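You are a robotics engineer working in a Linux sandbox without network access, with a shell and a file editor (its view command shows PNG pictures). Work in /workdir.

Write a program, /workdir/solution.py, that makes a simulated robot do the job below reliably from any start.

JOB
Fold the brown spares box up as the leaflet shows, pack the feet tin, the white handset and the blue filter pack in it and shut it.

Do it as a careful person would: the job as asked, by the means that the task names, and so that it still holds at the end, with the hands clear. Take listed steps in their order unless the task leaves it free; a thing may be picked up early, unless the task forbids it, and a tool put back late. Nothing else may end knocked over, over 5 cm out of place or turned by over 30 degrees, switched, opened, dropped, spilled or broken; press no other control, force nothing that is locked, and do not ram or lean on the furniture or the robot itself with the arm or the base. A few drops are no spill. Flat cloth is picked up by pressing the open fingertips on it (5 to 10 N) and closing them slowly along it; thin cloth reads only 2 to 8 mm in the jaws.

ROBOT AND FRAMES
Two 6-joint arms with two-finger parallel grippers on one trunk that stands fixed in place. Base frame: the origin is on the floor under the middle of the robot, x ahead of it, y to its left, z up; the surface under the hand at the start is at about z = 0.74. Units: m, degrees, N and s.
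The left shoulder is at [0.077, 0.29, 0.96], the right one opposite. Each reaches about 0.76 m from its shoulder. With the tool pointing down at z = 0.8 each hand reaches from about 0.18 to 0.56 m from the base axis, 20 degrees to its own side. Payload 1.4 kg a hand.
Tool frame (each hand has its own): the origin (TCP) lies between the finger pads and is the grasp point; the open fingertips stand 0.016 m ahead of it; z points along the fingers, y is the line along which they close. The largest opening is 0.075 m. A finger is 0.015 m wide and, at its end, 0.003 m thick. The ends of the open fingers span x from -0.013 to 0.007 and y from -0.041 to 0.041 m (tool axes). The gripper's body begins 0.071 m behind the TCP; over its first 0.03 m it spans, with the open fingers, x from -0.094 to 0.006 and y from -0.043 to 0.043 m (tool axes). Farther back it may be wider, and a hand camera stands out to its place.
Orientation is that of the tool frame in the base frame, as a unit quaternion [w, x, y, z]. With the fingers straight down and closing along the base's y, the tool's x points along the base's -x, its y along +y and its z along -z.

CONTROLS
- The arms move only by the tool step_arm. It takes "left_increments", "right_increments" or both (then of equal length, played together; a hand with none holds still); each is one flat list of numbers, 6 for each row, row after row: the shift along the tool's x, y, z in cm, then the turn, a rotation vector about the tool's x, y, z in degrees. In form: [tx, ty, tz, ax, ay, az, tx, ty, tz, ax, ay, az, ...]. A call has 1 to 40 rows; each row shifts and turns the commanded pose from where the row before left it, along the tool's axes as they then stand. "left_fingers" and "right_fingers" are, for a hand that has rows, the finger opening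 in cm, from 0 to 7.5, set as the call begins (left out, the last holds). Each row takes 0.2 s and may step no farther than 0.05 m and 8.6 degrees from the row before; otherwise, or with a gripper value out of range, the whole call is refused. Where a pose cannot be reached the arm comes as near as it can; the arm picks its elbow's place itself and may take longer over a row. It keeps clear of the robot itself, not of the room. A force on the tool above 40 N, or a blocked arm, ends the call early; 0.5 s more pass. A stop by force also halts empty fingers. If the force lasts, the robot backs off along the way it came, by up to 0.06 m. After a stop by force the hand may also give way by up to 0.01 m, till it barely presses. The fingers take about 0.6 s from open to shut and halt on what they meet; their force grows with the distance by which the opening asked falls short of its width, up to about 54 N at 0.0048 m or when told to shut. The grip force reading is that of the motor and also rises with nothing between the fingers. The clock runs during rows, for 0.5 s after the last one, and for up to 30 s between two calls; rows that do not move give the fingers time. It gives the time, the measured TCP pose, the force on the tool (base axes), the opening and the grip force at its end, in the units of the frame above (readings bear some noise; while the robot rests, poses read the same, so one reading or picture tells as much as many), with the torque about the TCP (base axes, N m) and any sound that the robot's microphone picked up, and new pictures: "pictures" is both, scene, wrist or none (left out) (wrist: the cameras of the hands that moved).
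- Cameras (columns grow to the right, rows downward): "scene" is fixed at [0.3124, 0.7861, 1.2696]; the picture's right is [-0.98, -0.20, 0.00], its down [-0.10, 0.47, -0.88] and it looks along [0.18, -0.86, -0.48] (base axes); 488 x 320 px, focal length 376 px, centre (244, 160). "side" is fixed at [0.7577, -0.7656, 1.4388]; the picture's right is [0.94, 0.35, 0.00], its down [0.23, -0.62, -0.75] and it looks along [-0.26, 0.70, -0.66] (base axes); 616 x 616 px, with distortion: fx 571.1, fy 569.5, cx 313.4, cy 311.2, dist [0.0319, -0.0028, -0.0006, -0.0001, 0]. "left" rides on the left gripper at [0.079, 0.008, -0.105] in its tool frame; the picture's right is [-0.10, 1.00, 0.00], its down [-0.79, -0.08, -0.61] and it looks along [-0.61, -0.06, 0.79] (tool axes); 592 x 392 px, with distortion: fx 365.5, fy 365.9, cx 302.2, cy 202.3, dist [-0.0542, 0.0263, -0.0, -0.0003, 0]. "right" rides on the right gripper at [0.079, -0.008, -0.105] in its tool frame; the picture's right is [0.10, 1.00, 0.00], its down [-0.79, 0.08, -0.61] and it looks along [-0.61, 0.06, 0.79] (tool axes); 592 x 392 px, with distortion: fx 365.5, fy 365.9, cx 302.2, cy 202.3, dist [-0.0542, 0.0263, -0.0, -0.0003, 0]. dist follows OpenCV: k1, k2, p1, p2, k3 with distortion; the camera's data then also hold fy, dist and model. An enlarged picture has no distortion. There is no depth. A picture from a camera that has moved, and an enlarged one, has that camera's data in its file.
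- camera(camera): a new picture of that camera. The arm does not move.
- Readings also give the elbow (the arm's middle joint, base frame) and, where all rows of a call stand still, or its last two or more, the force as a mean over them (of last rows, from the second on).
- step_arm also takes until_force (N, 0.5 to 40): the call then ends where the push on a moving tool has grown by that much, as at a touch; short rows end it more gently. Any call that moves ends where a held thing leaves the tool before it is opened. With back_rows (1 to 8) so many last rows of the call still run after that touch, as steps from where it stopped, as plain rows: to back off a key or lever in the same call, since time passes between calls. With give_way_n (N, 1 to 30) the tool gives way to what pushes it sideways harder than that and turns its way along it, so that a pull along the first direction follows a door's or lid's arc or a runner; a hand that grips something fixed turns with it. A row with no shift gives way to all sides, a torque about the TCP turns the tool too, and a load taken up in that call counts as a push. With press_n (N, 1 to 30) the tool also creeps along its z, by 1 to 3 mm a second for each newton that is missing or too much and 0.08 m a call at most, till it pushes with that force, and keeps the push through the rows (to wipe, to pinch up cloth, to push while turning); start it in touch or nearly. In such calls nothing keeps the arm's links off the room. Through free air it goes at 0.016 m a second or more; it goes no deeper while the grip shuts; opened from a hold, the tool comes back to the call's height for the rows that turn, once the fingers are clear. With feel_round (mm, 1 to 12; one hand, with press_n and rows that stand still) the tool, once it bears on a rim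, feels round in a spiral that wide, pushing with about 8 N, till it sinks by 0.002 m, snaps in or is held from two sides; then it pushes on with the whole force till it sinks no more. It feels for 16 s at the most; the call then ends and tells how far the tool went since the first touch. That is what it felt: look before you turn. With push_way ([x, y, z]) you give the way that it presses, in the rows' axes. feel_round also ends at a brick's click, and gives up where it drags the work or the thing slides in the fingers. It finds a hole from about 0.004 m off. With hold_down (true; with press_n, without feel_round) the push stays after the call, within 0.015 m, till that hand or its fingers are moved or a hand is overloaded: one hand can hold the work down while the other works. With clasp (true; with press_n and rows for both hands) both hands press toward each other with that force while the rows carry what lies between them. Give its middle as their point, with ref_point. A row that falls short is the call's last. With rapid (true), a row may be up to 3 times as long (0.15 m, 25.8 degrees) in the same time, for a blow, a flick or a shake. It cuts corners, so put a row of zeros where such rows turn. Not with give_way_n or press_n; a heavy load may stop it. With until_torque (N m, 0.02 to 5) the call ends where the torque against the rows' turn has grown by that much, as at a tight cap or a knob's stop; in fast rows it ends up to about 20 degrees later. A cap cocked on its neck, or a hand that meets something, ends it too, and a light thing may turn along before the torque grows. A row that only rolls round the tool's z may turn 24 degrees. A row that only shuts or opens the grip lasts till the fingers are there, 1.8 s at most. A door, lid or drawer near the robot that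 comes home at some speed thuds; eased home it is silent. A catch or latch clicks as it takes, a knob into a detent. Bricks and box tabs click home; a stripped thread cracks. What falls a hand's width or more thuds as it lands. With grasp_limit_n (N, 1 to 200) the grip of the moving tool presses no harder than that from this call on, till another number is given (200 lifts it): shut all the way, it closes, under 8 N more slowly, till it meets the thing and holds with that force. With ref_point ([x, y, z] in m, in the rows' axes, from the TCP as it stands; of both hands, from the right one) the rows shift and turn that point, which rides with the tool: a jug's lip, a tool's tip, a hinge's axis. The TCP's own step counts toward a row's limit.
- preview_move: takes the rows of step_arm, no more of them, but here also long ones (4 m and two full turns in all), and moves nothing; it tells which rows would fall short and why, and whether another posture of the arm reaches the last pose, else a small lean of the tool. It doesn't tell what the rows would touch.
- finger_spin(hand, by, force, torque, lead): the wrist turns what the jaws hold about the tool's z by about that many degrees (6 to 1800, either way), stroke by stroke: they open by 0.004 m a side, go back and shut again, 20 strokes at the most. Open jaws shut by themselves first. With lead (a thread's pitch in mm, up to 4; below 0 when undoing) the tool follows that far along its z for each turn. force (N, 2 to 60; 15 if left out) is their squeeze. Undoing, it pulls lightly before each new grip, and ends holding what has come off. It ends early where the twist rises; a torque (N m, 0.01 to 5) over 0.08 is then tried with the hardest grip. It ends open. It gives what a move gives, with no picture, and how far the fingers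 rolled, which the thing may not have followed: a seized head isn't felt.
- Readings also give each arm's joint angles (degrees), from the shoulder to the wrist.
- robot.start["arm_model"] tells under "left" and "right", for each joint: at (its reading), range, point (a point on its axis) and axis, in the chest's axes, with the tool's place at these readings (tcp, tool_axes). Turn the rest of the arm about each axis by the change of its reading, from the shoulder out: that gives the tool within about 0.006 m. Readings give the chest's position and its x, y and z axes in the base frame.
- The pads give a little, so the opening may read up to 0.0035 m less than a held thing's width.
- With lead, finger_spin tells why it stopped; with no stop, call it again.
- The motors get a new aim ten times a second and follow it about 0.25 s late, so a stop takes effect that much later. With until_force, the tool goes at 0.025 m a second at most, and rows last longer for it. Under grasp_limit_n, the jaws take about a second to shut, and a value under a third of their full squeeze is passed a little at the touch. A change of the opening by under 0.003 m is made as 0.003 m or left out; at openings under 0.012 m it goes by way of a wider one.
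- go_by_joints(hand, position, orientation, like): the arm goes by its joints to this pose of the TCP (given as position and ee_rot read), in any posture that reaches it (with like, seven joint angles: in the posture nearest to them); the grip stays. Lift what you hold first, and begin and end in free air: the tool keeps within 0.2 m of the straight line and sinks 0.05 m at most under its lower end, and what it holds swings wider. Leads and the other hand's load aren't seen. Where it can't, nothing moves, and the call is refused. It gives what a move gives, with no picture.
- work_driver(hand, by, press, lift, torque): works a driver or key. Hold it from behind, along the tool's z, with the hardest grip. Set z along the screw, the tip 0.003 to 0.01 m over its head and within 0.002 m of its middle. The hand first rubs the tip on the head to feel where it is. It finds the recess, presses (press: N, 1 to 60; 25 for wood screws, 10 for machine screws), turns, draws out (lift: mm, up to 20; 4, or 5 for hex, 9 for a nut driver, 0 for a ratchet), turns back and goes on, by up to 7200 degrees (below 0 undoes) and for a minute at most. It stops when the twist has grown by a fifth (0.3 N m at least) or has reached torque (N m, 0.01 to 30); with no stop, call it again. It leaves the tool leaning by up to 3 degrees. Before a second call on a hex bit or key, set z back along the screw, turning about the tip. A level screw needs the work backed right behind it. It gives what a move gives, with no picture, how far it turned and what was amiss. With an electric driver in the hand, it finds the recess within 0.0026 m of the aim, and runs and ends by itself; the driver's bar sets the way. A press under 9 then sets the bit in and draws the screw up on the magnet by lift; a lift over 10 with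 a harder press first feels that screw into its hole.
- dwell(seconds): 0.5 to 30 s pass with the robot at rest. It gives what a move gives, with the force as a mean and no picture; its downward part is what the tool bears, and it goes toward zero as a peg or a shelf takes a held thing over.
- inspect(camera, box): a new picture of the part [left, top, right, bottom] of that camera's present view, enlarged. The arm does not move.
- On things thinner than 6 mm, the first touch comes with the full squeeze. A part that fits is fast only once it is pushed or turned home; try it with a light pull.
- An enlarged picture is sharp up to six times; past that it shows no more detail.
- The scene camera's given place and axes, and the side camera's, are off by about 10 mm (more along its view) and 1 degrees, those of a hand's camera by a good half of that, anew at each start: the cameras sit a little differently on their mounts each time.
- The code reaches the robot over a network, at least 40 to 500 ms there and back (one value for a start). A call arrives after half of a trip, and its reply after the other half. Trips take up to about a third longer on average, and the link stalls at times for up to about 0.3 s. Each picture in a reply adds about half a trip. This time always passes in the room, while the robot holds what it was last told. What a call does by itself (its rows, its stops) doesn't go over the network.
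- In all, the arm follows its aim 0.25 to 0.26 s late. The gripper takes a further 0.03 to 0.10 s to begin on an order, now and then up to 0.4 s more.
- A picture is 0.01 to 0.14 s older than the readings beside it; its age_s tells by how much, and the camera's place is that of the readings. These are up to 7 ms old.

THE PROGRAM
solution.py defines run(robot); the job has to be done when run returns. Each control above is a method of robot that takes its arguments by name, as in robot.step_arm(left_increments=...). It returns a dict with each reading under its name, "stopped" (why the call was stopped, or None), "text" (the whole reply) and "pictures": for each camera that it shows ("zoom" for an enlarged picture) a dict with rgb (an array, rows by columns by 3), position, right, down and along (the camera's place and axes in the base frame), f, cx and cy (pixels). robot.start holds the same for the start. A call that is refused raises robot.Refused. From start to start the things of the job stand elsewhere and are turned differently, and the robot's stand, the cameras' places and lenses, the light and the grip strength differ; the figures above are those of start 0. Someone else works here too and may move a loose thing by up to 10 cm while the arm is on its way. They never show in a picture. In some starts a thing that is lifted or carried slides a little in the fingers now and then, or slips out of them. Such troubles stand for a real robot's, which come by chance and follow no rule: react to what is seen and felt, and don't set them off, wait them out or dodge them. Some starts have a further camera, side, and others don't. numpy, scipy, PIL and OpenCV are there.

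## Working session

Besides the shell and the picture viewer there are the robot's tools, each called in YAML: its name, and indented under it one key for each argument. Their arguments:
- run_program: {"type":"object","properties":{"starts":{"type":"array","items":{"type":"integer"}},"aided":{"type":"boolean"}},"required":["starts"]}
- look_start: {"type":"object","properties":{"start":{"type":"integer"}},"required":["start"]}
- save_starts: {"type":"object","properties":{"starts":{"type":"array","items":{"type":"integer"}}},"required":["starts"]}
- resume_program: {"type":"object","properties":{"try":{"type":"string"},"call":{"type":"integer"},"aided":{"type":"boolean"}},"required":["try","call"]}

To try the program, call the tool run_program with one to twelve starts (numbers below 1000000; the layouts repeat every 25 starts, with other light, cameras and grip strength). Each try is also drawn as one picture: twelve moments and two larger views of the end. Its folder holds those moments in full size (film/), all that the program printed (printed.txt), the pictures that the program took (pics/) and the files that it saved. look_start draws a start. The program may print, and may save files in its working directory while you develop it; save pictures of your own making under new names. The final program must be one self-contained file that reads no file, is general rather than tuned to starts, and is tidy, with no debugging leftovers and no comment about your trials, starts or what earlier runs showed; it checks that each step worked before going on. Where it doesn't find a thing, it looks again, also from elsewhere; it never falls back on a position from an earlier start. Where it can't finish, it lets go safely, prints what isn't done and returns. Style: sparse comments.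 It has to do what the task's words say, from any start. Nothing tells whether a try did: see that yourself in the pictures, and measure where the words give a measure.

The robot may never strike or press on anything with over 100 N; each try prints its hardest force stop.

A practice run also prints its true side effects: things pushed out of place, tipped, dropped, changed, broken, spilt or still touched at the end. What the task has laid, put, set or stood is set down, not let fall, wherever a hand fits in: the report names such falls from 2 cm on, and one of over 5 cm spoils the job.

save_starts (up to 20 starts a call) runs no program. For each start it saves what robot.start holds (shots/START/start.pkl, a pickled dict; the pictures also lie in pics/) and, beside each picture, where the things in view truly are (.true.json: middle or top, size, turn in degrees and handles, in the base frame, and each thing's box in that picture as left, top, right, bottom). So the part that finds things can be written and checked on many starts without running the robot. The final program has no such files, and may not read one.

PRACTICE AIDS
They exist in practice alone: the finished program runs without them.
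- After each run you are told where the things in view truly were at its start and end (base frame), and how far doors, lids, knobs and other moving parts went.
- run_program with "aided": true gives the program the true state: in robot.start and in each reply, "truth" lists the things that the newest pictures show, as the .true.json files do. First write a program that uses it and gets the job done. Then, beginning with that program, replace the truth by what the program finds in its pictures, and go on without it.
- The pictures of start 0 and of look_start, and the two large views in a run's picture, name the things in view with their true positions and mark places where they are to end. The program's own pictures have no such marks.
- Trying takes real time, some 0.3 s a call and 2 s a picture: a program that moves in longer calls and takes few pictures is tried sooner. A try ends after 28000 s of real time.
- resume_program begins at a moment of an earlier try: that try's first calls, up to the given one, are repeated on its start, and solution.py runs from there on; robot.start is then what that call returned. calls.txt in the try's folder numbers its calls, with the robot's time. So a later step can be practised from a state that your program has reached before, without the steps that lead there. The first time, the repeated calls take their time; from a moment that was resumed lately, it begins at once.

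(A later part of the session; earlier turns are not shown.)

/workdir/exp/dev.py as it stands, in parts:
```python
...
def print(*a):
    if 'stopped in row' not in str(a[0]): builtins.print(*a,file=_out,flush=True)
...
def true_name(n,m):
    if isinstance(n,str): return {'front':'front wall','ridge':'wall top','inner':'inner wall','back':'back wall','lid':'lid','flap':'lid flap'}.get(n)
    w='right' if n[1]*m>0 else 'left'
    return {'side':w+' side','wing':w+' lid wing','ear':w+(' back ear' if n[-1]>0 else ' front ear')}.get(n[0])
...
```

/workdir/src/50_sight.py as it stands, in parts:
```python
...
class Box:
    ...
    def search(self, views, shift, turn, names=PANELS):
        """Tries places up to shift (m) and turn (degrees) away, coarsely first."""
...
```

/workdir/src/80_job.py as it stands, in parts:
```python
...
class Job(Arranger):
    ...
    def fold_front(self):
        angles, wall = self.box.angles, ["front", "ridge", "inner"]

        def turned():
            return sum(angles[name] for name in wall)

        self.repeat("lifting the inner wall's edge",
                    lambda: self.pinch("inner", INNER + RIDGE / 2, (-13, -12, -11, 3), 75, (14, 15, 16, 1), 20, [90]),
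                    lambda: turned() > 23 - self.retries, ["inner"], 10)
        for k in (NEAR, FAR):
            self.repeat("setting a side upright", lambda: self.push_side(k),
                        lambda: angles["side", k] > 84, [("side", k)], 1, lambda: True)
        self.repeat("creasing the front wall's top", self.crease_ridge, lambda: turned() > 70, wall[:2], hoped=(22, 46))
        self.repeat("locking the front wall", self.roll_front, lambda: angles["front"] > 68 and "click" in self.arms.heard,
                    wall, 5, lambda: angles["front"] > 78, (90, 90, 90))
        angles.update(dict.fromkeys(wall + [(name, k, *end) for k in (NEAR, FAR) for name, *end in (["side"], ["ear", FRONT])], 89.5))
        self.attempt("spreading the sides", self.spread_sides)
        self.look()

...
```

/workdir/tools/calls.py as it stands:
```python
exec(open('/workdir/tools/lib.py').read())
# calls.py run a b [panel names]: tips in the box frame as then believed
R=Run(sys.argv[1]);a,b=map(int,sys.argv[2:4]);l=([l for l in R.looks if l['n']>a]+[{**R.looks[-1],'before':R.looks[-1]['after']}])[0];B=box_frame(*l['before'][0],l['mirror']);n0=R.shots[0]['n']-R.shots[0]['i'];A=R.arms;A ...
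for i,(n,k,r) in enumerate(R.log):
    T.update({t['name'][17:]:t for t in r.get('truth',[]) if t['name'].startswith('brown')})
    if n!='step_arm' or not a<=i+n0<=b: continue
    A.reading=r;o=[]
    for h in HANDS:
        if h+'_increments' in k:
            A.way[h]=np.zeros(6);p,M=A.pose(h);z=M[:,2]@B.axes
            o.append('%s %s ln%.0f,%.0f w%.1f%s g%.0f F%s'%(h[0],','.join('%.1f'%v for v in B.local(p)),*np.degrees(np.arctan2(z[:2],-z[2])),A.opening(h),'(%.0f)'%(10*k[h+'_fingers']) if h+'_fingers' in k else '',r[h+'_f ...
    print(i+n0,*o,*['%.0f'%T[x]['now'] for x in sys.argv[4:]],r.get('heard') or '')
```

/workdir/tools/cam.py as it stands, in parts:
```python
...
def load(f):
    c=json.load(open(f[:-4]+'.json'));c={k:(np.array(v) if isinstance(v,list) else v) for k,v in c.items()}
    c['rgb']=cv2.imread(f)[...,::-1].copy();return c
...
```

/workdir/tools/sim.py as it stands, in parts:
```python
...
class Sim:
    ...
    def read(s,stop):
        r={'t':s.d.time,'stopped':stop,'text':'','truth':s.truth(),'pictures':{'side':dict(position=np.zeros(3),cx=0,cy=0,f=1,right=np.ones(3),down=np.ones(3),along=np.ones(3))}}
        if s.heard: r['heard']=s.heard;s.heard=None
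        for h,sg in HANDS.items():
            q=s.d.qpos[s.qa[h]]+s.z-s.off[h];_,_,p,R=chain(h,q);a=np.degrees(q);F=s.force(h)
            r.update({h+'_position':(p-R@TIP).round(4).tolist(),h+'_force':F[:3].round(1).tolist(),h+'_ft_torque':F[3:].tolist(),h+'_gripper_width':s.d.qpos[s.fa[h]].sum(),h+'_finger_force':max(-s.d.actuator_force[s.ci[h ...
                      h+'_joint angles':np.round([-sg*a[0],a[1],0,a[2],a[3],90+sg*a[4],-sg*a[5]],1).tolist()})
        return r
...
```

```bash
cd /workdir
cat > /tmp/cr.py <<'E'
import re,glob,subprocess,numpy as np,sys,io,contextlib
src=open('/workdir/tools/calls.py').read().split('\n',1)
G={};exec(src[0],G)
for f in sorted(glob.glob('/workdir/runs/0[56][0479]_*/out.txt')):
    m=re.search(r'(\d+) crease_ridge',open(f).read())
    if not m: continue
    r=f.split('/')[-2].replace('_start','.');n=int(m[1]);sys.argv=['',r,str(n),str(n+45),'front wall','wall top','inner wall'];b=io.StringIO()
    with contextlib.redirect_stdout(b): exec(src[1],G)
    L=[l.split() for l in b.getvalue().splitlines()];i=[i for i,l in enumerate(L) if '(26)' in l[4]][0]
    P=lambda l:np.array(l[2].split(','),float);rad=lambda l:np.hypot(P(l)[1]+86.5,P(l)[2]-1.5)
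    print(r,'%.1f %.1f y%.1f y%.1f'%(rad(L[i+1]),rad(L[i+2]),-P(L[i+3])[1]-131.6,-P(L[i+5])[1]-131.6),'/'.join(L[i+3][8:10]),'/'.join(L[i+8][8:10]),end=' | ')
E
python3 /tmp/cr.py; echo; python3 tools/calls.py 060.41 739 744 | cut -c1-80; python3 tools/calls.py 060.41 755 760 | cut -c1-80;  python3 tools/calls.py 060.41 814 823 | cut -c1-80; python3 - <<'E'
import pickle
L=pickle.load(open('/workdir/runs/060_start41/log.pkl','rb'));last=(0,0,0)
for i in range(0,846):
    for t in L[i][2].get('truth',[]):
        if t['name']=='feet tin':
            v=[round(1000*x) for x in t['centre']]
            if max(abs(a-b) for a,b in zip(last,v))>2: print(i,v,end='; ');last=v
E
```

```text
054.0 46.8 46.9 y1.1 y2.7 87/12 47/18 | 054.14 47.8 47.4 y0.2 y1.1 92/13 50/16 | 054.5 49.0 49.2 y1.4 y1.4 78/30 45/17 | 057.0 47.2 47.2 y1.1 y1.2 95/14 49/18 | 057.10 48.1 48.0 y1.9 y1.5 74/33 44/17 | 057.17 46.2 45.2 y-1.0 y0.3 99/10 53/13 | 057.6 48.4 48.4 y1.4 y1.7 92/16 49/15 | 057.9 47.8 47.7 y-0.1 y-0.5 84/24 48/13 | 059.11 49.3 49.3 y2.1 y1.8 74/34 46/15 | 059.12 46.5 46.5 y1.1 y2.5 94/12 48/21 | 059.13 44.2 44.0 y-1.5 y2.0 82/15 48/16 | 059.15 45.8 45.9 y0.6 y1.5 96/11 49/20 | 059.17 45.5 45.2 y-2.5 y-0.1 78/11 52/9 | 059.18 46.2 46.2 y-1.2 y-0.5 96/13 53/11 | 059.22 49.9 49.6 y1.9 y1.7 80/29 48/15 | 059.24 48.8 48.6 y2.0 y2.8 90/20 47/17 | 059.3 44.5 44.2 y-3.3 y1.0 60/27 41/20 | 060.11 46.7 46.5 y0.1 y0.9 94/14 49/17 | 060.23 48.7 48.5 y2.1 y2.1 66/42 42/18 | 060.32 50.3 50.1 y5.3 y5.4 34/72 14/44 | 060.38 48.0 47.9 y-0.2 y0.2 81/28 45/17 | 060.41 46.8 47.7 y2.1 y3.7 93/14 49/16 | 060.47 45.9 45.5 y0.3 y1.6 88/10 48/18 | 
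739 l -25.8,-394.1,105.5 ln-1,-1 w74.5(75) g0 F0,-1,2 
740 l -27.1,-367.5,40.0 ln0,0 w74.5 g0 F-0,-1,0 
741 l -30.9,-367.5,19.4 ln-1,0 w74.0 g0 F3,1,8 
742 l -37.2,-368.6,6.8 ln-2,-1 w14.3(0) g0 F-1,0,0 
743 l -36.9,-369.1,6.9 ln-2,-1 w14.3 g0 F1,1,-0 
744 l -37.0,-369.5,7.0 ln-2,-1 w44.3(44) g0 F-0,-0,0 
755 l -59.8,-364.6,104.2 ln0,-1 w75.1(75) g0 F4,2,-1 
756 l -70.1,-384.7,37.3 ln1,-0 w75.1 g0 F3,2,-0 
757 l -73.9,-387.3,5.4 ln-0,-1 w75.1 g0 F-0,0,1 
758 l -71.5,-386.5,0.7 ln0,-0 w23.5(0) g16 F3,1,3 
759 l -72.4,-384.9,1.8 ln0,-0 w23.5 g16 F-0,1,0 
760 l -72.3,-384.9,1.9 ln0,-0 w53.7(54) g0 F2,1,0 
814 l -48.3,-389.9,105.0 ln-0,0 w74.5(75) g0 F4,1,-0 
815 l -68.9,-380.9,41.7 ln0,0 w74.5 g0 F4,1,0 
816 l -71.3,-381.1,6.4 ln-0,0 w74.5 g0 F0,1,0 
817 l -70.8,-380.5,5.2 ln-0,0 w55.6(0) g16 F1,-1,5 
818 l -69.1,-379.5,73.0 ln0,1 w55.6 g16 F1,-0,-1 
820 l -26.4,-21.2,76.3 ln1,0 w55.6 g16 F-3,1,-2 
821 l -26.5,-21.2,19.4 ln1,0 w55.6 g16 F-1,-0,1 
822 l -26.3,-20.4,7.9 ln1,0 w55.6 g16 F-0,-0,6 
823 l -25.5,-21.4,7.0 ln1,0 w64.5(65) g0 F1,-1,-1 
0 [449, 451, 752]; 740 [475, 460, 752]; 741 [509, 471, 752]; 742 [484, 466, 767]; 744 [495, 471, 767]; 745 [492, 470, 766]; 758 [493, 465, 767]; 760 [496, 464, 767]; 818 [494, 462, 831]; 820 [448, 100, 835]; 821 [448, 100, 780]; 822 [448, 100, 770]; 
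```

```bash
cd /workdir && wc -l src/*.py && cat src/60_work.py
```

```text
   205 src/10_kin.py
   174 src/20_motion.py
   124 src/30_plan.py
   114 src/40_box.py
   271 src/50_sight.py
   172 src/55_table.py
   214 src/60_work.py
   165 src/65_move.py
   351 src/70_fold.py
   141 src/75_order.py
    93 src/80_job.py
    16 src/90_run.py
  2040 total


# ---------------------------------------------------------------- working at the table

# Places of the left hand (x, y, z, heading, lean, toward) that show the table and the arm's errors.
SURVEY = ((0.30, 0.20, 0.95, 70, 0, 0), (0.34, 0.18, 0.85, 40, 30, 90), (0.33, 0.35, 0.87, 30, 35, -100),
          (0.27, 0.15, 0.85, 25, 30, -85), (0.36, 0.21, 0.85, 5, 30, 70), (0.38, 0.28, 0.95, 0, 10, 0),
          (0.30, 0.25, 0.95, -50, 0, 0), (0.27, 0.16, 0.85, -60, 35, -125), (0.31, 0.31, 0.86, -80, 30, -55),
          (0.29, 0.20, 0.92, -100, 30, 5), (0.42, 0.23, 0.87, -125, 35, 15), (0.36, 0.13, 0.85, -125, 30, -70),
          (0.30, 0.30, 0.95, -100, 0, 0))
# Spots that the left camera searches for a thing; those of the right one lie opposite.
SEARCH = ((0.66, 0.22), (0.66, 0.42), (0.38, 0.42), (0.42, 0.1))
EYE, SIGHT = vec(0.078, 0, -0.121), unit((-0.45, 0, 0.9))
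HARD = 200


def other(hand):
    return "left" if hand == "right" else "right"


def nearer_hand(point):
    return "left" if point[1] > 0 else "right"


class Worker:
    """Looks, plans and moves."""

    def __init__(self, robot):
        self.arms, self.box, self.table = Arms(robot), Box(), None
        self.things = self.tin, _, _ = Tin(), Handset(), Pack()
        self.rng = np.random.default_rng(0)
        self.balances, self.retries = {}, 0

    @property
    def front_hand(self):
        return "left" if self.box.mirror > 0 else "right"

    @property
    def back_hand(self):
        return other(self.front_hand)

    def views_from(self, poses):
        try:
            self.arms.travel(poses, fingers=75, rest=2, pictures="wrist")
        except Hindered as why:
            print(f"looking: {why}")
            self.clear()
            return []
        views = [View(self.arms, hand, self.arms.reading["pictures"][hand]) for hand in poses]
        for view in views:
            if self.table:
                view.balance(*self.balances[view.hand])
                view.mind_floor(self.table.edge)
        return views

    def survey(self):
        """Finds the blank and calibrates both arms on its outline."""
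        for _ in range(3):
            views = []
            for x, y, z, heading, lean, toward in SURVEY:
                views += self.views_from({hand: (vec(x, k * y, z), tool_axes(k * heading, lean, k * toward))
                                          for hand, k in HANDS.items()})
            for hand in HANDS:
                self.balances[hand] = camera_balance([view for view in views if view.hand == hand])
            for view in views:
                view.balance(*self.balances[view.hand])
            if self.box.discover(views, self.arms):
                break
        else:
            raise Failed("finding the flat box")
        self.table = Table(views)
        for thing in self.things:
            thing.find(views, self.table)
        return views

    def aim(self, hand, focus, heading, distance):
        """A pose that shows the focus in the upper part of the hand's picture, clear of the fingers."""
        def pose(c):
            R = tool_axes(c.heading, c.lean, bearing(focus - arm_base(hand)))
            return focus - R @ (c.distance * SIGHT + EYE), R

        return pose(choose(self.arms, self.table.heaps,
                           lambda c: [{hand: ([pose(c)], 75)}, 1000 * (pose(c)[0][2] - TABLE) - 85],
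                           dict(heading=(heading - 60, heading, heading + 60, 20), lean=(-30, 0, 45, 10),
                                distance=(distance - 0.05, distance, distance + 0.15, 10)), self.rng))

    def look(self, creases=(), hoped=None):
        """Finds the box again from both sides, measures these creases and notes what lies about."""
        box, before = self.box, (self.box.place, dict(self.box.angles))
        lid_up = "back" in creases or box.angles["back"] > 10
        behind = 255 if lid_up else 200 if set(creases) & set(carried_by(["lid"])) else 120
        frame = box_frame(*np.clip(box.place[:2], (0.36, -0.2), (0.48, 0.2)), -box.mirror * np.pi / 2, box.mirror)
        packed = {thing: box.frame.local(thing.frame().origin) for thing in self.things if thing.packed}
        views = []
        for turn, shift, enough in ((0, 0.024, 0.75), (20, 0.16, 0.4), (-20, 0.16, 0.3)):
            for pair in (((-55, -95), (behind, 80 if lid_up else 50)), ((-150, -60), (265, 65))):
                views += self.views_from({hand: self.aim(hand, frame.at(0, y), box.mirror * (heading + turn), 0.35)
                                          for hand, (y, heading) in zip((self.front_hand, self.back_hand), pair)})
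            views = views[-4:] if turn < 0 else views
            box.place = before[0]
            box.angles.update(before[1])
            box.follow(views, creases, hoped, shift)
            if box.agreement(views) > enough:
                break
        else:
            raise Failed("finding the box again")
        for thing, at in packed.items():
            thing.place[:2] = box.frame.world(at)[:2]
        for thing in self.things:
            if thing.place is not None:
                thing.find(views, self.table, 0.04 if thing.packed else 0.11, 0.76)
        return views

    def rest(self, hand):
        """Takes a hand out of the other's way."""
        if self.arms.pose(hand)[0][1] * HANDS[hand] < 0.3:
            self.arms.travel({hand: (vec(0.33, 0.35 * HANDS[hand], 0.93), tool_axes(-40 * HANDS[hand]))}, rest=0)

    def views_of(self, hand, spot, distance, turn=0.0):
        focus = vec(*spot[:2], TABLE)
        self.rest(other(hand))
        return self.views_from({hand: self.aim(hand, focus, bearing(focus - arm_base(hand)) + turn, distance)})

    def locate(self, thing):
        """Looks for a thing where it last lay, then all over the table."""
        for turn in (0, -40, 40):
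            if thing.place is not None:
                if thing.find(self.views_of(nearer_hand(thing.place), thing.place, 0.29, turn), self.table, 0.11):
                    return
            views = [view for hand, k in HANDS.items() for x, y in SEARCH
                     for view in self.views_of(hand, (x, k * y), 0.35, k * turn)]
            if thing.find(views, self.table):
                return
        raise Failed(f"finding the {thing.name}")

    def plan(self, stages, least=-10, **ranges):
        choice = choose(self.arms, self.table.heaps, stages, ranges, self.rng)
        if choice.room < least:
            raise Cramped("the hands have no room there")
        return choice

    def plan_held(self, work, avoid=None, press=18, height=CARD, **ranges):
        """Plans the (poses, opening) of one hand while the other presses on the card."""
        frame = self.box.frame

        def stages(c):
            c.hold = frame.pose(c.hold_x, c.hold_y, height - 1, c.hold_heading, c.hold_lean_x, c.hold_lean_y,
                                push=(0, 0, -press))
            yield {c.hand: work(c), other(c.hand): ([c.hold], 0)}
            if abs(c.hold_y) < HALF:
                yield room_in_box(frame, c.hold, 0) + 14
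            if avoid is not None:
                yield room_from(avoid, c.hold)

        holds = dict(hold_x=(-25, 0, 45, 2), hold_heading=(60, 180, 300, 1), hold_lean_x=(-30, 0, 10, 3),
                     hold_lean_y=(-35, 0, 35, 3))
        return self.plan(stages, **{**holds, **ranges})

    def go(self, hand, *poses, **options):
        self.arms.move({hand: list(poses)}, **options)

    def home_in(self, hand, pose, bias, **options):
        """Reaches a pose against a level spring by aiming beyond it; gives the bias that this took."""
        for tries in (2, 1, 0):
            self.go(hand, (pose[0] + bias, *pose[1:]), step=0.008, rest=2, **options)
            miss = pose[0] - self.arms.pose(hand)[0]
            if not tries or np.linalg.norm(miss[:2]) < 0.003:
                return bias
            bias = np.clip(bias + (0.9, 0.9, 0) * np.clip(miss, -0.007, 0.007), -0.016, 0.016)

    def squeeze(self, hand, opening, force=HARD):
        self.go(hand, self.arms.standing(hand), fingers=opening, grasp_limit_n=force, rest=2)

    def hold_down(self, c, opening=0):
        holder = other(c.hand)
        self.arms.travel({holder: raised(c.hold, 0.1)}, fingers=opening, grasp_limit_n=HARD, rest=0)
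        self.go(holder, raised(c.hold, 0.012), step=0.02, rest=0)
        self.go(holder, c.hold[:2], step=0.005)
        self.arms.bear(holder, c.hold[2])

    def begin_held(self, c, start, opening):
        """Presses the card down with one hand and brings the other to its start."""
        self.hold_down(c)
        self.arms.travel({c.hand: start}, fingers=opening, grasp_limit_n=HARD, rest=0)

    def withdraw(self, hand):
        """Lets go and lifts the hand clear of the work."""
        arms = self.arms
        for backing in (0.3, 0.0, 0.6, 0.3):
            p, R = arms.pose(hand)
            height = max(TABLE + 0.1 - p[2], 0.0)
            if height < 0.01 and arms.goal[hand]:
                return
            try:
                arms.bear(hand, NO_PUSH)
                if arms.opening(hand) > 1.5:
                    self.go(hand, arms.standing(hand), fingers=arms.opening(hand) + 30, rest=2)
                back = p - backing * height * R[:, 2]
                self.go(hand, (back, R), (vec(*back[:2], p[2] + height), R), rest=0)
                return
            except Hindered:
                continue

    def clear(self):
        """Frees both hands, the one that holds the work down last."""
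        arms = self.arms
        for hand in sorted(HANDS, key=lambda h: -arms.standing(h)[2][2]):
            self.withdraw(hand)
            p, R = arms.pose(hand)
            if np.linalg.norm(p - arms.pose(other(hand))[0]) < 0.25:
                try:
                    self.go(hand, (p + (0, 0.07 * HANDS[hand], 0.01), R), rest=0)
                except Hindered:
                    continue
```

```bash
cd /workdir && cat src/70_fold.py
```

```text
# ---------------------------------------------------------------- folding

class Folder(Mover):
    """The single moves that fold the box."""

    def crease_frame(self, name):
        """Axes on a crease that lies on the table: x out along its panel, y along the crease."""
        panel = PANELS[name]
        out = cross(UP, panel.axis)[:2]
        return self.box.frame.sub(*panel.hinge[:2], out, (0, 1) if out[0] else (-1, 0))

    def pinch(self, name, length, along, top, pitch=(-20, 0, 20, 10), inside=48, headings=(90, -90)):
        """One fingertip presses just inside a crease while the other lifts the panel by its edge."""
        arms, frame, angle = self.arms, self.crease_frame(name), self.box.angles[name]
        if name == "inner":
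            frame, angle = frame.sub(-RIDGE / 2, 0, (1, 0), (0, 1)), angle + self.box.angles["ridge"]

        def stages(c):
            poses = [frame.pose(-back, c.y, z, c.heading, roll, c.pitch, width / 2, (0, 0, -press))
                     for back, z, roll, width, press in ((17, 80, 0, 75, 0), (22, 3, -2, 75, 20),
                                                         (22, 3, 33, 55, 25), (inside, 3, 33, 15, 25))]
            return [{c.hand: (poses, 75)}]

        nearest = self.back_hand if PANELS[name].parent == "lid" else self.front_hand
        c = self.plan(stages, hand={nearest: 0, other(nearest): 1}, heading=dict.fromkeys(headings, 0),
                      y=along, pitch=pitch)
        hand = c.hand

        def pose(tip, roll, width, press=0.0, share=1.0):
            return frame.pose(*tip, c.heading, roll, c.pitch, width / 2, (0, 0, -press), share)

        def inner_tip():
            p, R = arms.pose(hand)
            closing = R[:, 1] * np.sign(R[:, 1] @ frame.axes[:, 0])
            return np.r_[frame.local(p - closing * arms.opening(hand) / 2000)[:2], floor + CARD]

        def span(roll):
            rise = length * sind(angle) + back * sind(roll) - (back + edge) * sind(first)
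            return back * cosd(roll) + np.sqrt(max(length ** 2 - rise ** 2, 0)) + CARD / 2 * sind(angle)

        flat, steep = angle < 10, angle > 50
        floor = 6 * abs(sind(c.pitch))
        edge = max(length * cosd(angle), 0) + CARD / 2 * sind(angle)
        tip = vec(-min(69 - edge, 22 if flat else inside), c.y, floor + 1)
        overhang = frame.at(edge, c.y)[0] < self.table.edge - 0.006
        first = 2 if steep else -2 - flat * max(self.retries % 4, 3 * overhang)
        last, grip = 27 if flat or name == "inner" else 33, 17 + self.retries if flat else 12
        wide = min(edge + 31, 75) if flat else 75
        arms.travel({hand: pose(tip + (5, 0, 80), first, wide)}, fingers=wide, rest=0)
        self.go(hand, pose(tip + (5, 0, 10), first, wide))
        self.go(hand, pose(tip, first, wide), step=0.004)
        press = pose(tip, first, wide, 20, 0.1 if flat else 1.0 if steep else 0.7)[2]
        arms.bear(hand, press)
        tip = inner_tip()
        arms.bear(hand, press, pose(tip, first, edge - tip[0]), rest=2, fingers=edge - tip[0] - 9, grasp_limit_n=grip)
        for _ in range(3):
            if angle < 20 and arms.grip(hand) < 0.7 * grip:
                self.squeeze(hand, arms.opening(hand) - 6, grip)
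        tip, back = inner_tip(), arms.opening(hand) - edge
        try:
            for rolls in np.array_split(np.linspace(first, last, 6)[1:], 1 if angle < 25 else 2):
                self.go(hand, *[pose(tip, roll, span(roll) - 3, 25) for roll in rolls], turn=8,
                        fingers=span(rolls[-1]) - 6, holding=True)
            least = max(back * sind(top) / sind(top - last) + 4, 12)
            while angle >= 25 and arms.opening(hand) > least + 3:
                before = arms.opening(hand)
                width = max(before - 9, least)
                self.go(hand, pose(tip, last, width, 25), fingers=width, holding=True)
                if arms.opening(hand) > before - 3:
                    break
        except Hindered:
            tip = inner_tip()
        widths = np.linspace(arms.opening(hand), 75, 4)[1:]
        for roll, width, press in zip((0.65 * last, 0.3 * last, 0), widths, (17, 17, 8)):
            self.go(hand, pose(tip, roll, width, press), fingers=width, turn=8, rest=0)
        self.go(hand, pose(tip, 0, 75), pose(tip + 12 * UP, 0, 75), pose(tip + 80 * UP, 0, 75), rest=0)

    def push_side(self, k, depth=None):
        """Pushes a raised side inward; given a depth, right over and down to it, to set its crease."""
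        frame, angle = self.crease_frame(("side", k)), self.box.angles["side", k]
        if depth:
            sweep = [(80, 1), (100, 3), (120, 4), (135, 5)]
            presses = [(142, 10), (146, 14), (148, 17), (152, 20), (154, 23), (157, 25), (160, 27), (160, 30)]
        else:
            sweep, presses = [(75, 0), (90, 1)], []

        def pose(c, a, push=0.0):
            x, z = polar(38, a) + polar(3, a - 90) + (0, 2)
            fx, fz = polar(push, min(a + 100, 258))
            return frame.pose(x, c.y, z, c.heading, c.lean, c.pitch, push=(fx, 0, fz))

        def start(c, z):
            return frame.pose(WALL * cosd(angle) + 17, c.y, z, c.heading, c.lean, c.pitch)

        c = self.plan_held(lambda c: ([start(c, 85), start(c, 22), pose(c, *(sweep + presses)[-1])], 0),
                           hold_y=(160, 185, 230, 3), hand={self.front_hand: 0}, heading={90: 0, -90: 0},
                           y=(-35, -20, 0, 2), lean=(-20, -15, 20, 8), pitch=(-10, 0, 20, 8))
        self.begin_held(c, start(c, 85), 0)
        self.go(c.hand, start(c, 22), rest=0)
        self.go(c.hand, *[pose(c, a, push) for a, push in sweep], step=0.006)
        for a, push in presses:
            self.go(c.hand, pose(c, a, push), rest=2)
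            if frame.local(self.arms.pose(c.hand)[0])[2] < depth:
                break
        self.go(c.hand, *[pose(c, a) for a, _ in (sweep + presses[:1])[::-1]], pose(c, 65),
                raised(pose(c, 65), 0.06), step=0.015, rest=0)

    def spread_sides(self):
        """Nudges both sides outward, so that the lid's wings will pass inside them."""
        frame = self.box.frame

        def poses(c):
            return [frame.pose(x, c.y, z, c.heading, c.lean_x, c.lean_y, push=(push, 0, 0))
                    for x, z, push in ((-55, 90, 0), (-55, 35, 0), (-86, 35, -1), (-55, 35, 0), (55, 35, 0),
                                       (86, 35, 1), (55, 35, 0), (55, 100, 0))]

        c = self.plan_held(lambda c: (poses(c), 0), hold_y=(160, 185, 230, 3), hand={self.front_hand: 0},
                           heading={90: 0, -90: 0}, y=(-20, 0, 15, 2), lean_x=(-15, 0, 15, 8), lean_y=(-10, 0, 20, 8))
        self.begin_held(c, poses(c)[0], 0)
        self.go(c.hand, *poses(c)[1:3], step=0.012, rest=2)
        self.go(c.hand, *poses(c)[3:6], step=0.015, rest=2)
        self.go(c.hand, *poses(c)[6:], rest=0)

    def sweep_ear(self, k, end, top):
        """Sweeps an ear round to an angle; from nearly flat against its side it springs back square."""
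        frame = self.box.frame.sub(k * HALF, end * EAR_HINGE, (-k, 0), (0, end))
        slant, angle = 40 * cosd(self.box.angles["side", k]), self.box.angles["ear", k, end]
        angle = angle if angle > 30 else min(angle, -18)
        radius = 36 if end == BACK else 42

        def pose(c, a, gap=0.0, push=0.0):
            heading, normal = c.heading + c.turn * a, polar(1, -a)
            finger = frame.local(finger_points(frame.pose(0, 0, 24, heading, c.lean_x, c.lean_y), 0))
            lead = (finger[finger[:, 2] < WALL + 1, :2] @ normal).max() + CARD / 2 + gap
            x, y = polar(radius, 90 - a) - lead * normal - (slant, 0)
            return frame.pose(x, y, 24, heading, c.lean_x, c.lean_y, push=(*(push * normal), 0))

        def work(c):
            return [raised(pose(c, angle, 9), 0.06), pose(c, angle, 9), pose(c, 90), pose(c, top)], 0

        hand = self.back_hand if end == BACK else self.front_hand
        ranges = dict(heading=(35, 70, 110, 4) if k == NEAR else (90, 150, 200, 3),
                      turn=(-0.75, 0, 0, 2), lean_x=(-30, 0, 25, 6), lean_y=(-35, -10, 15, 6))
        c = (self.plan_packed(work, **ranges) if self.tin.packed
             else self.plan_held(work, hold_y=(-45, -25 * end, 40, 2), hand={hand: 0}, **ranges))
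        self.begin_held(c, raised(pose(c, angle, 9), 0.06), 0)
        self.go(hand, pose(c, angle, 9), step=0.015, rest=0)
        self.go(hand, *[pose(c, a, push=0.9) for a in np.linspace(angle, top, 12)], step=0.012)
        self.go(hand, *[pose(c, a) for a in (150, 120, 95, 75) if a < top], raised(pose(c, 75), 0.07), rest=0)

    def plan_front(self, poses, opening):
        return self.plan_held(lambda c: (poses, opening), hold_y=(5, 30, 45, 2), hand={self.front_hand: 0})

    def crease_ridge(self):
        """Raises the front wall, then bends it at its top crease with the jaws right up to that."""
        frame, hand = self.crease_frame("front"), self.front_hand
        wall, ridge, inner = (self.box.angles[name] for name in ("front", "ridge", "inner"))

        def held(angle, lean, beyond, lift=0.0, seat=0.0):
            x, z = polar(WALL, angle) + polar(beyond, 90 + lean) + (0, CARD / 2)
            fx, fz = polar(lift, angle + 90) - polar(seat, 90 + lean)
            return frame.pose(x, -15, z, 90, lean, push=(fx, 0, fz))

        def at_edge(beyond):
            x, z = polar(WALL, wall) + polar(RIDGE, wall + ridge) + polar(beyond, wall + ridge + inner)
            return frame.pose(x, -15, max(z + 2, 15), 90, first)

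        def go(*poses, **options):
            self.go(hand, *poses, step=0.008, rest=2, **options)

        first = np.clip(wall + ridge + inner - 90, -50, 15)
        c = self.plan_front([at_edge(30), held(88, 15, 36), held(35, 12, 65), held(0, 18, 2)], 26)
        self.begin_held(c, raised(at_edge(60), 0.07), 24)
        self.go(hand, at_edge(60), step=0.015, rest=0)
        go(at_edge(30))
        self.squeeze(hand, 0, 15)
        if not 1.2 < self.arms.opening(hand) < 6:
            raise Hindered("the jaws missed the inner wall")
        go(*[held(a, max(lean, first), 36, 1.5)
             for a, lean in ((12, -48), (25, -40), (45, -22), (65, -2), (86, 13)) if a > wall], holding=True)
        go(held(65, -8, 36), held(42, -28, 36))
        self.squeeze(hand, 26)
        go(held(42, -28, 2))
        self.squeeze(hand, 0)
        go(*[held(42 - 40 * t, -28 + 46 * t, 2, seat=4) for t in (0.25, 0.5, 0.75, 1)])
        go(held(0, 18, 2, seat=7), fingers=7)
        self.squeeze(hand, 0)
        go(held(20, 16, 3), held(35, 12, 3))
        self.squeeze(hand, 30)
        self.go(hand, held(35, 12, 75), step=0.015, rest=0)

    def roll_front(self):
        """Stands the front wall up, rolls it over the ears and presses its tabs into their slots."""
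        arms, frame, hand = self.arms, self.crease_frame("front"), self.front_hand

        def behind(angle, lean, width, push=0.0, height=36):
            x, z = polar(height, angle) + polar(CARD / 2, angle - 90) + (0, CARD / 2)
            fx, fz = polar(push, angle + 90)
            return frame.pose(x, -15, z, 90, lean, 0, -width / 2, (fx, 0, fz))

        def astride(angle, width, z, press=0.0):
            x = CARD / 2 + 1.5 * z * cosd(angle)
            return frame.pose(x, -15, z, 90, 0, 0, -width / 2, (0, 0, -press), -1)

        def on_ridge(z):
            return frame.pose(-5, -5, z, 130)

        def go(*poses, **options):
            self.go(hand, *poses, step=0.008, rest=2, **options)

        def outside(x, z):
            return frame.pose(x, -15, z, 90, -50, 0, -37)

        c = self.plan_front([outside(65, 30), behind(83, -60, 75), astride(81, 45, 28), on_ridge(50)], 45)
        arms.heard = ""
        if self.box.angles["front"] < 78:
            self.begin_held(c, outside(65, 100), 75)
            self.go(hand, outside(65, 30), rest=0)
            go(outside(58, 4), behind(max(self.box.angles["front"] - 15, 6), -50, 75))
            go(behind(50, -53, 75, 1), behind(70, -57, 75, 2.5))
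            bias = self.home_in(hand, behind(81, -60, 75, 3), 0.0)
            if frame.local(arms.pose(hand)[0])[2] - 37 * sind(60) > WALL - 2:
                raise Hindered("the finger rode over the wall")
            for lean, width, height in ((-60, 61, 36), (-60, 47, 36), (-40, 41, 30)):
                bias = self.home_in(hand, behind(80, lean, width, 3, height), bias, fingers=width, grasp_limit_n=20)
            go(behind(81, -20, 41, 1.5, 25), astride(81, 41, 26, 6))
            try:
                for angle, width, z in ((83, 33, 22), (86, 25, 20), (88, 16, 20)):
                    go(astride(angle, width, z, 8), fingers=width)
                    if arms.opening(hand) > 38:
                        break
                else:
                    go(astride(90, 10, 12), fingers=0, grasp_limit_n=HARD)
            except Hindered:
                arms.bear(self.back_hand, c.hold[2])
        else:
            self.begin_held(c, astride(90, 10, 110), 50)
            self.go(hand, astride(90, 10, 14), step=0.015)
            self.squeeze(hand, 0)
        for tries in range(5):
            if tries:
                go(astride(90, 12, 15, -3), fingers=15)
                go(astride(90, 10, 15), fingers=0, grasp_limit_n=7)
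            self.squeeze(hand, 0, 7)
            if not 6.5 < arms.opening(hand) < 12:
                raise Hindered("the wall has not rolled over")
            if arms.grip(hand) < 15 + 2 * tries:
                go(astride(90, 10, 4, 16))
                go(astride(90, 10, 6))
            if "click" in arms.heard:
                break
        self.squeeze(hand, 50)
        self.go(hand, astride(90, 10, 65), step=0.015, rest=0)
        self.go(hand, on_ridge(60), fingers=0, rest=2)
        self.go(hand, on_ridge(50), step=0.004)
        for force in (12, 21 if "click" in arms.heard else 26):
            arms.bear(hand, -force * UP, rest=2)

    def plan_packed(self, work, avoid=None, press=16, **ranges):
        """Plans work on the lid while the other hand holds the box down by the tin in it."""
        x, y, z = self.box.frame.local(self.tin.frame().at(0, 0, self.tin.size[2] + CARD))
        return self.plan_held(work, avoid, press, z, hold_x=(x - 2, x + 4, x + 10, 1), hold_y=(y - 10, y - 4, y + 2, 1),
                              hand={self.back_hand: 0}, **ranges)

    def raise_lid(self):
        """Sets the flap's crease, then lifts the lid by it, pulling so that the back wall folds."""
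        frame, hand = self.box.frame, self.back_hand
        angle = self.box.angles["back"] + self.box.angles["lid"]
        first = np.clip(angle + self.box.angles["flap"] - 80, -30, 20)

        def pose(c, a, lean, beyond=18.0, pull=0.0, out=0.0):
            y, z = polar(WALL + LID, a) + polar(beyond, 90 + lean) + (HALF + out, CARD / 2)
            return frame.pose(c.x, y, z, 180, c.lean_x, lean, push=(0, *polar(pull, a + 11)))

        def work(c):
            return [raised(pose(c, angle, first, out=18), 0.07), pose(c, angle, first, out=18), pose(c, 0, 24),
                    pose(c, 45, 20), pose(c, c.top, c.last)], 40

        c = self.plan_packed(work, x=(-20, 0, 30, 2), top=(65, 82, 82, 8), last=(5, 15, 20, 2), lean_x=(-25, 0, 0, 4))
        self.begin_held(c, raised(pose(c, angle, first, out=18), 0.07), 40)
        self.go(hand, pose(c, angle, first, out=18), step=0.015)
        self.go(hand, pose(c, angle, first), step=0.008, rest=0)
        self.go(hand, pose(c, angle, first), fingers=0, grasp_limit_n=20, rest=4)
        if not 1.2 < self.arms.opening(hand) < 8:
            raise Hindered("the jaws missed the flap")
        if angle < 10:
            self.go(hand, *[pose(c, 0, lean) for lean in np.linspace(first, 24, 5)], grasp_limit_n=HARD)
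        self.go(hand, *[pose(c, a, np.interp(a, (0, 45, c.top), (24, 20, c.last)), pull=4)
                        for a in np.linspace(angle + 8, c.top, 8)], step=0.012, grasp_limit_n=25, holding=True)
        self.go(hand, pose(c, 60, 15), pose(c, 48, 12), pose(c, 36, 5), step=0.012)
        self.squeeze(hand, 44)
        self.go(hand, pose(c, 36, 5, 70), pose(c, 36, 5, 70, out=60), rest=0)

    def shut_lid(self):
        """One hand swings the lid over, then backs the box while the other tucks the flap in."""
        arms, frame, back, front = self.arms, self.box.frame, self.back_hand, self.front_hand
        angle, flap = self.box.angles["back"] + 0.8 * self.box.angles["lid"], self.box.angles["flap"]

        def hinge(a):
            return polar(WALL, min(a, 90)) + (HALF, CARD / 2)

        def under(c, a, gap=6.0, push=0.8):
            lean = np.interp(a, (35, 90), (-45, c.lean))
            along = max(270 + lean, 180 + a)
            y, z = hinge(a) + polar(LID, a) + polar(36, along) + polar(gap, along + 90)
            return frame.pose(c.x, y, z, 180, c.lean_x, lean, push=(0, *polar(push, a + 90)))

        def on_lid(c, a, radius, gap=3.0):
            y, z = hinge(a) + polar(radius, a) + polar(gap, a - 90)
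            return frame.pose(c.x, y, z, 180, c.lean_x, c.lean, push=(0, *polar(0.9, a + 90)))

        def backing(c, y, z, push=0.0):
            return frame.pose(10, y, z, 180, c.lean_x, c.lean, push=(0, -push, 0))

        def astride(y, z, lean, push=(0, 0)):
            y, z = polar(16, lean) + (y, z)
            return frame.pose(0, y, z, 180, 0, lean, push=(0, *push))

        def on_flap(a, fold, gap=2.5, push=0.0):
            tip = hinge(a) + polar(LID, a) + polar(20, a + fold) + polar(gap, a + fold - 90)
            return astride(*tip, max(a - 134, 27), polar(push, a + fold + 90))

        def work(c):
            return [under(c, angle, 35), under(c, 90), on_lid(c, 133, 128)], 0

        halfway = frame.world(Shape({**self.box.angles, "back": 90, "lid": 42}).rim(carried_by(["lid"]))[0])
        c = self.plan_packed(work, halfway, 10, hold_heading=(170, 180, 190, 1), hold_lean_x=(-10, 0, 10, 3),
                             hold_lean_y=(35, 43, 48, 1), x=(-10, 0, 30, 3), lean=(-40, -20, -15, 4),
                             lean_x=(-25, 0, 0, 4))
        self.begin_held(c, raised(under(c, angle, 60), 0.08), 0)
        self.go(back, under(c, angle, 60, 0), under(c, angle, 14, 0), step=0.015, rest=0)
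        self.go(back, *[under(c, a) for a in np.linspace(angle + 3, 90, 6)],
                *[on_lid(c, a, 128) for a in (100, 111, 122, 133)], step=0.012)
        radius = np.linalg.norm(frame.local(arms.pose(back)[0])[1:] - hinge(90))
        arms.bear(front, NO_PUSH)
        p, R = arms.pose(front)
        self.go(front, (p + 0.004 * UP, R), (p + 0.008 * UP - 0.09 * R[:, 2], R),
                frame.pose(0, -150, 110, 180, 0, 30), step=0.02, rest=0)
        self.go(back, on_lid(c, 142, radius), on_lid(c, 151, radius), step=0.012)
        self.go(front, on_flap(151, flap, 35), on_flap(151, flap, 12), fingers=30, rest=0)
        self.go(front, on_flap(153, flap + 8, push=0.8), step=0.005)
        self.go(back, on_lid(c, 151, radius, 25)[:2], backing(c, HALF + 20, 75), backing(c, HALF + 20, 34), rest=0)
        self.go(back, backing(c, HALF + 4, 34), step=0.005)
        tuck = [on_flap(158, max(flap + 8, 82), push=1.5), on_flap(162, 104, push=4)]
        arms.move({front: tuck, back: [backing(c, HALF + 3, 34, push) for push in (1.5, 4)]}, step=0.005)
        self.go(front, on_flap(166, 112, push=4), on_flap(170, 110, push=4), step=0.005)
        arms.move({front: [astride(-76, 54, 25), astride(-83, 53, 5)], back: [backing(c, HALF + 4, 34)]}, step=0.005)
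        self.go(front, astride(-84, 49, 0, (0, -5)), step=0.005, rest=2)
        self.go(back, backing(c, HALF + 15, 34))
```

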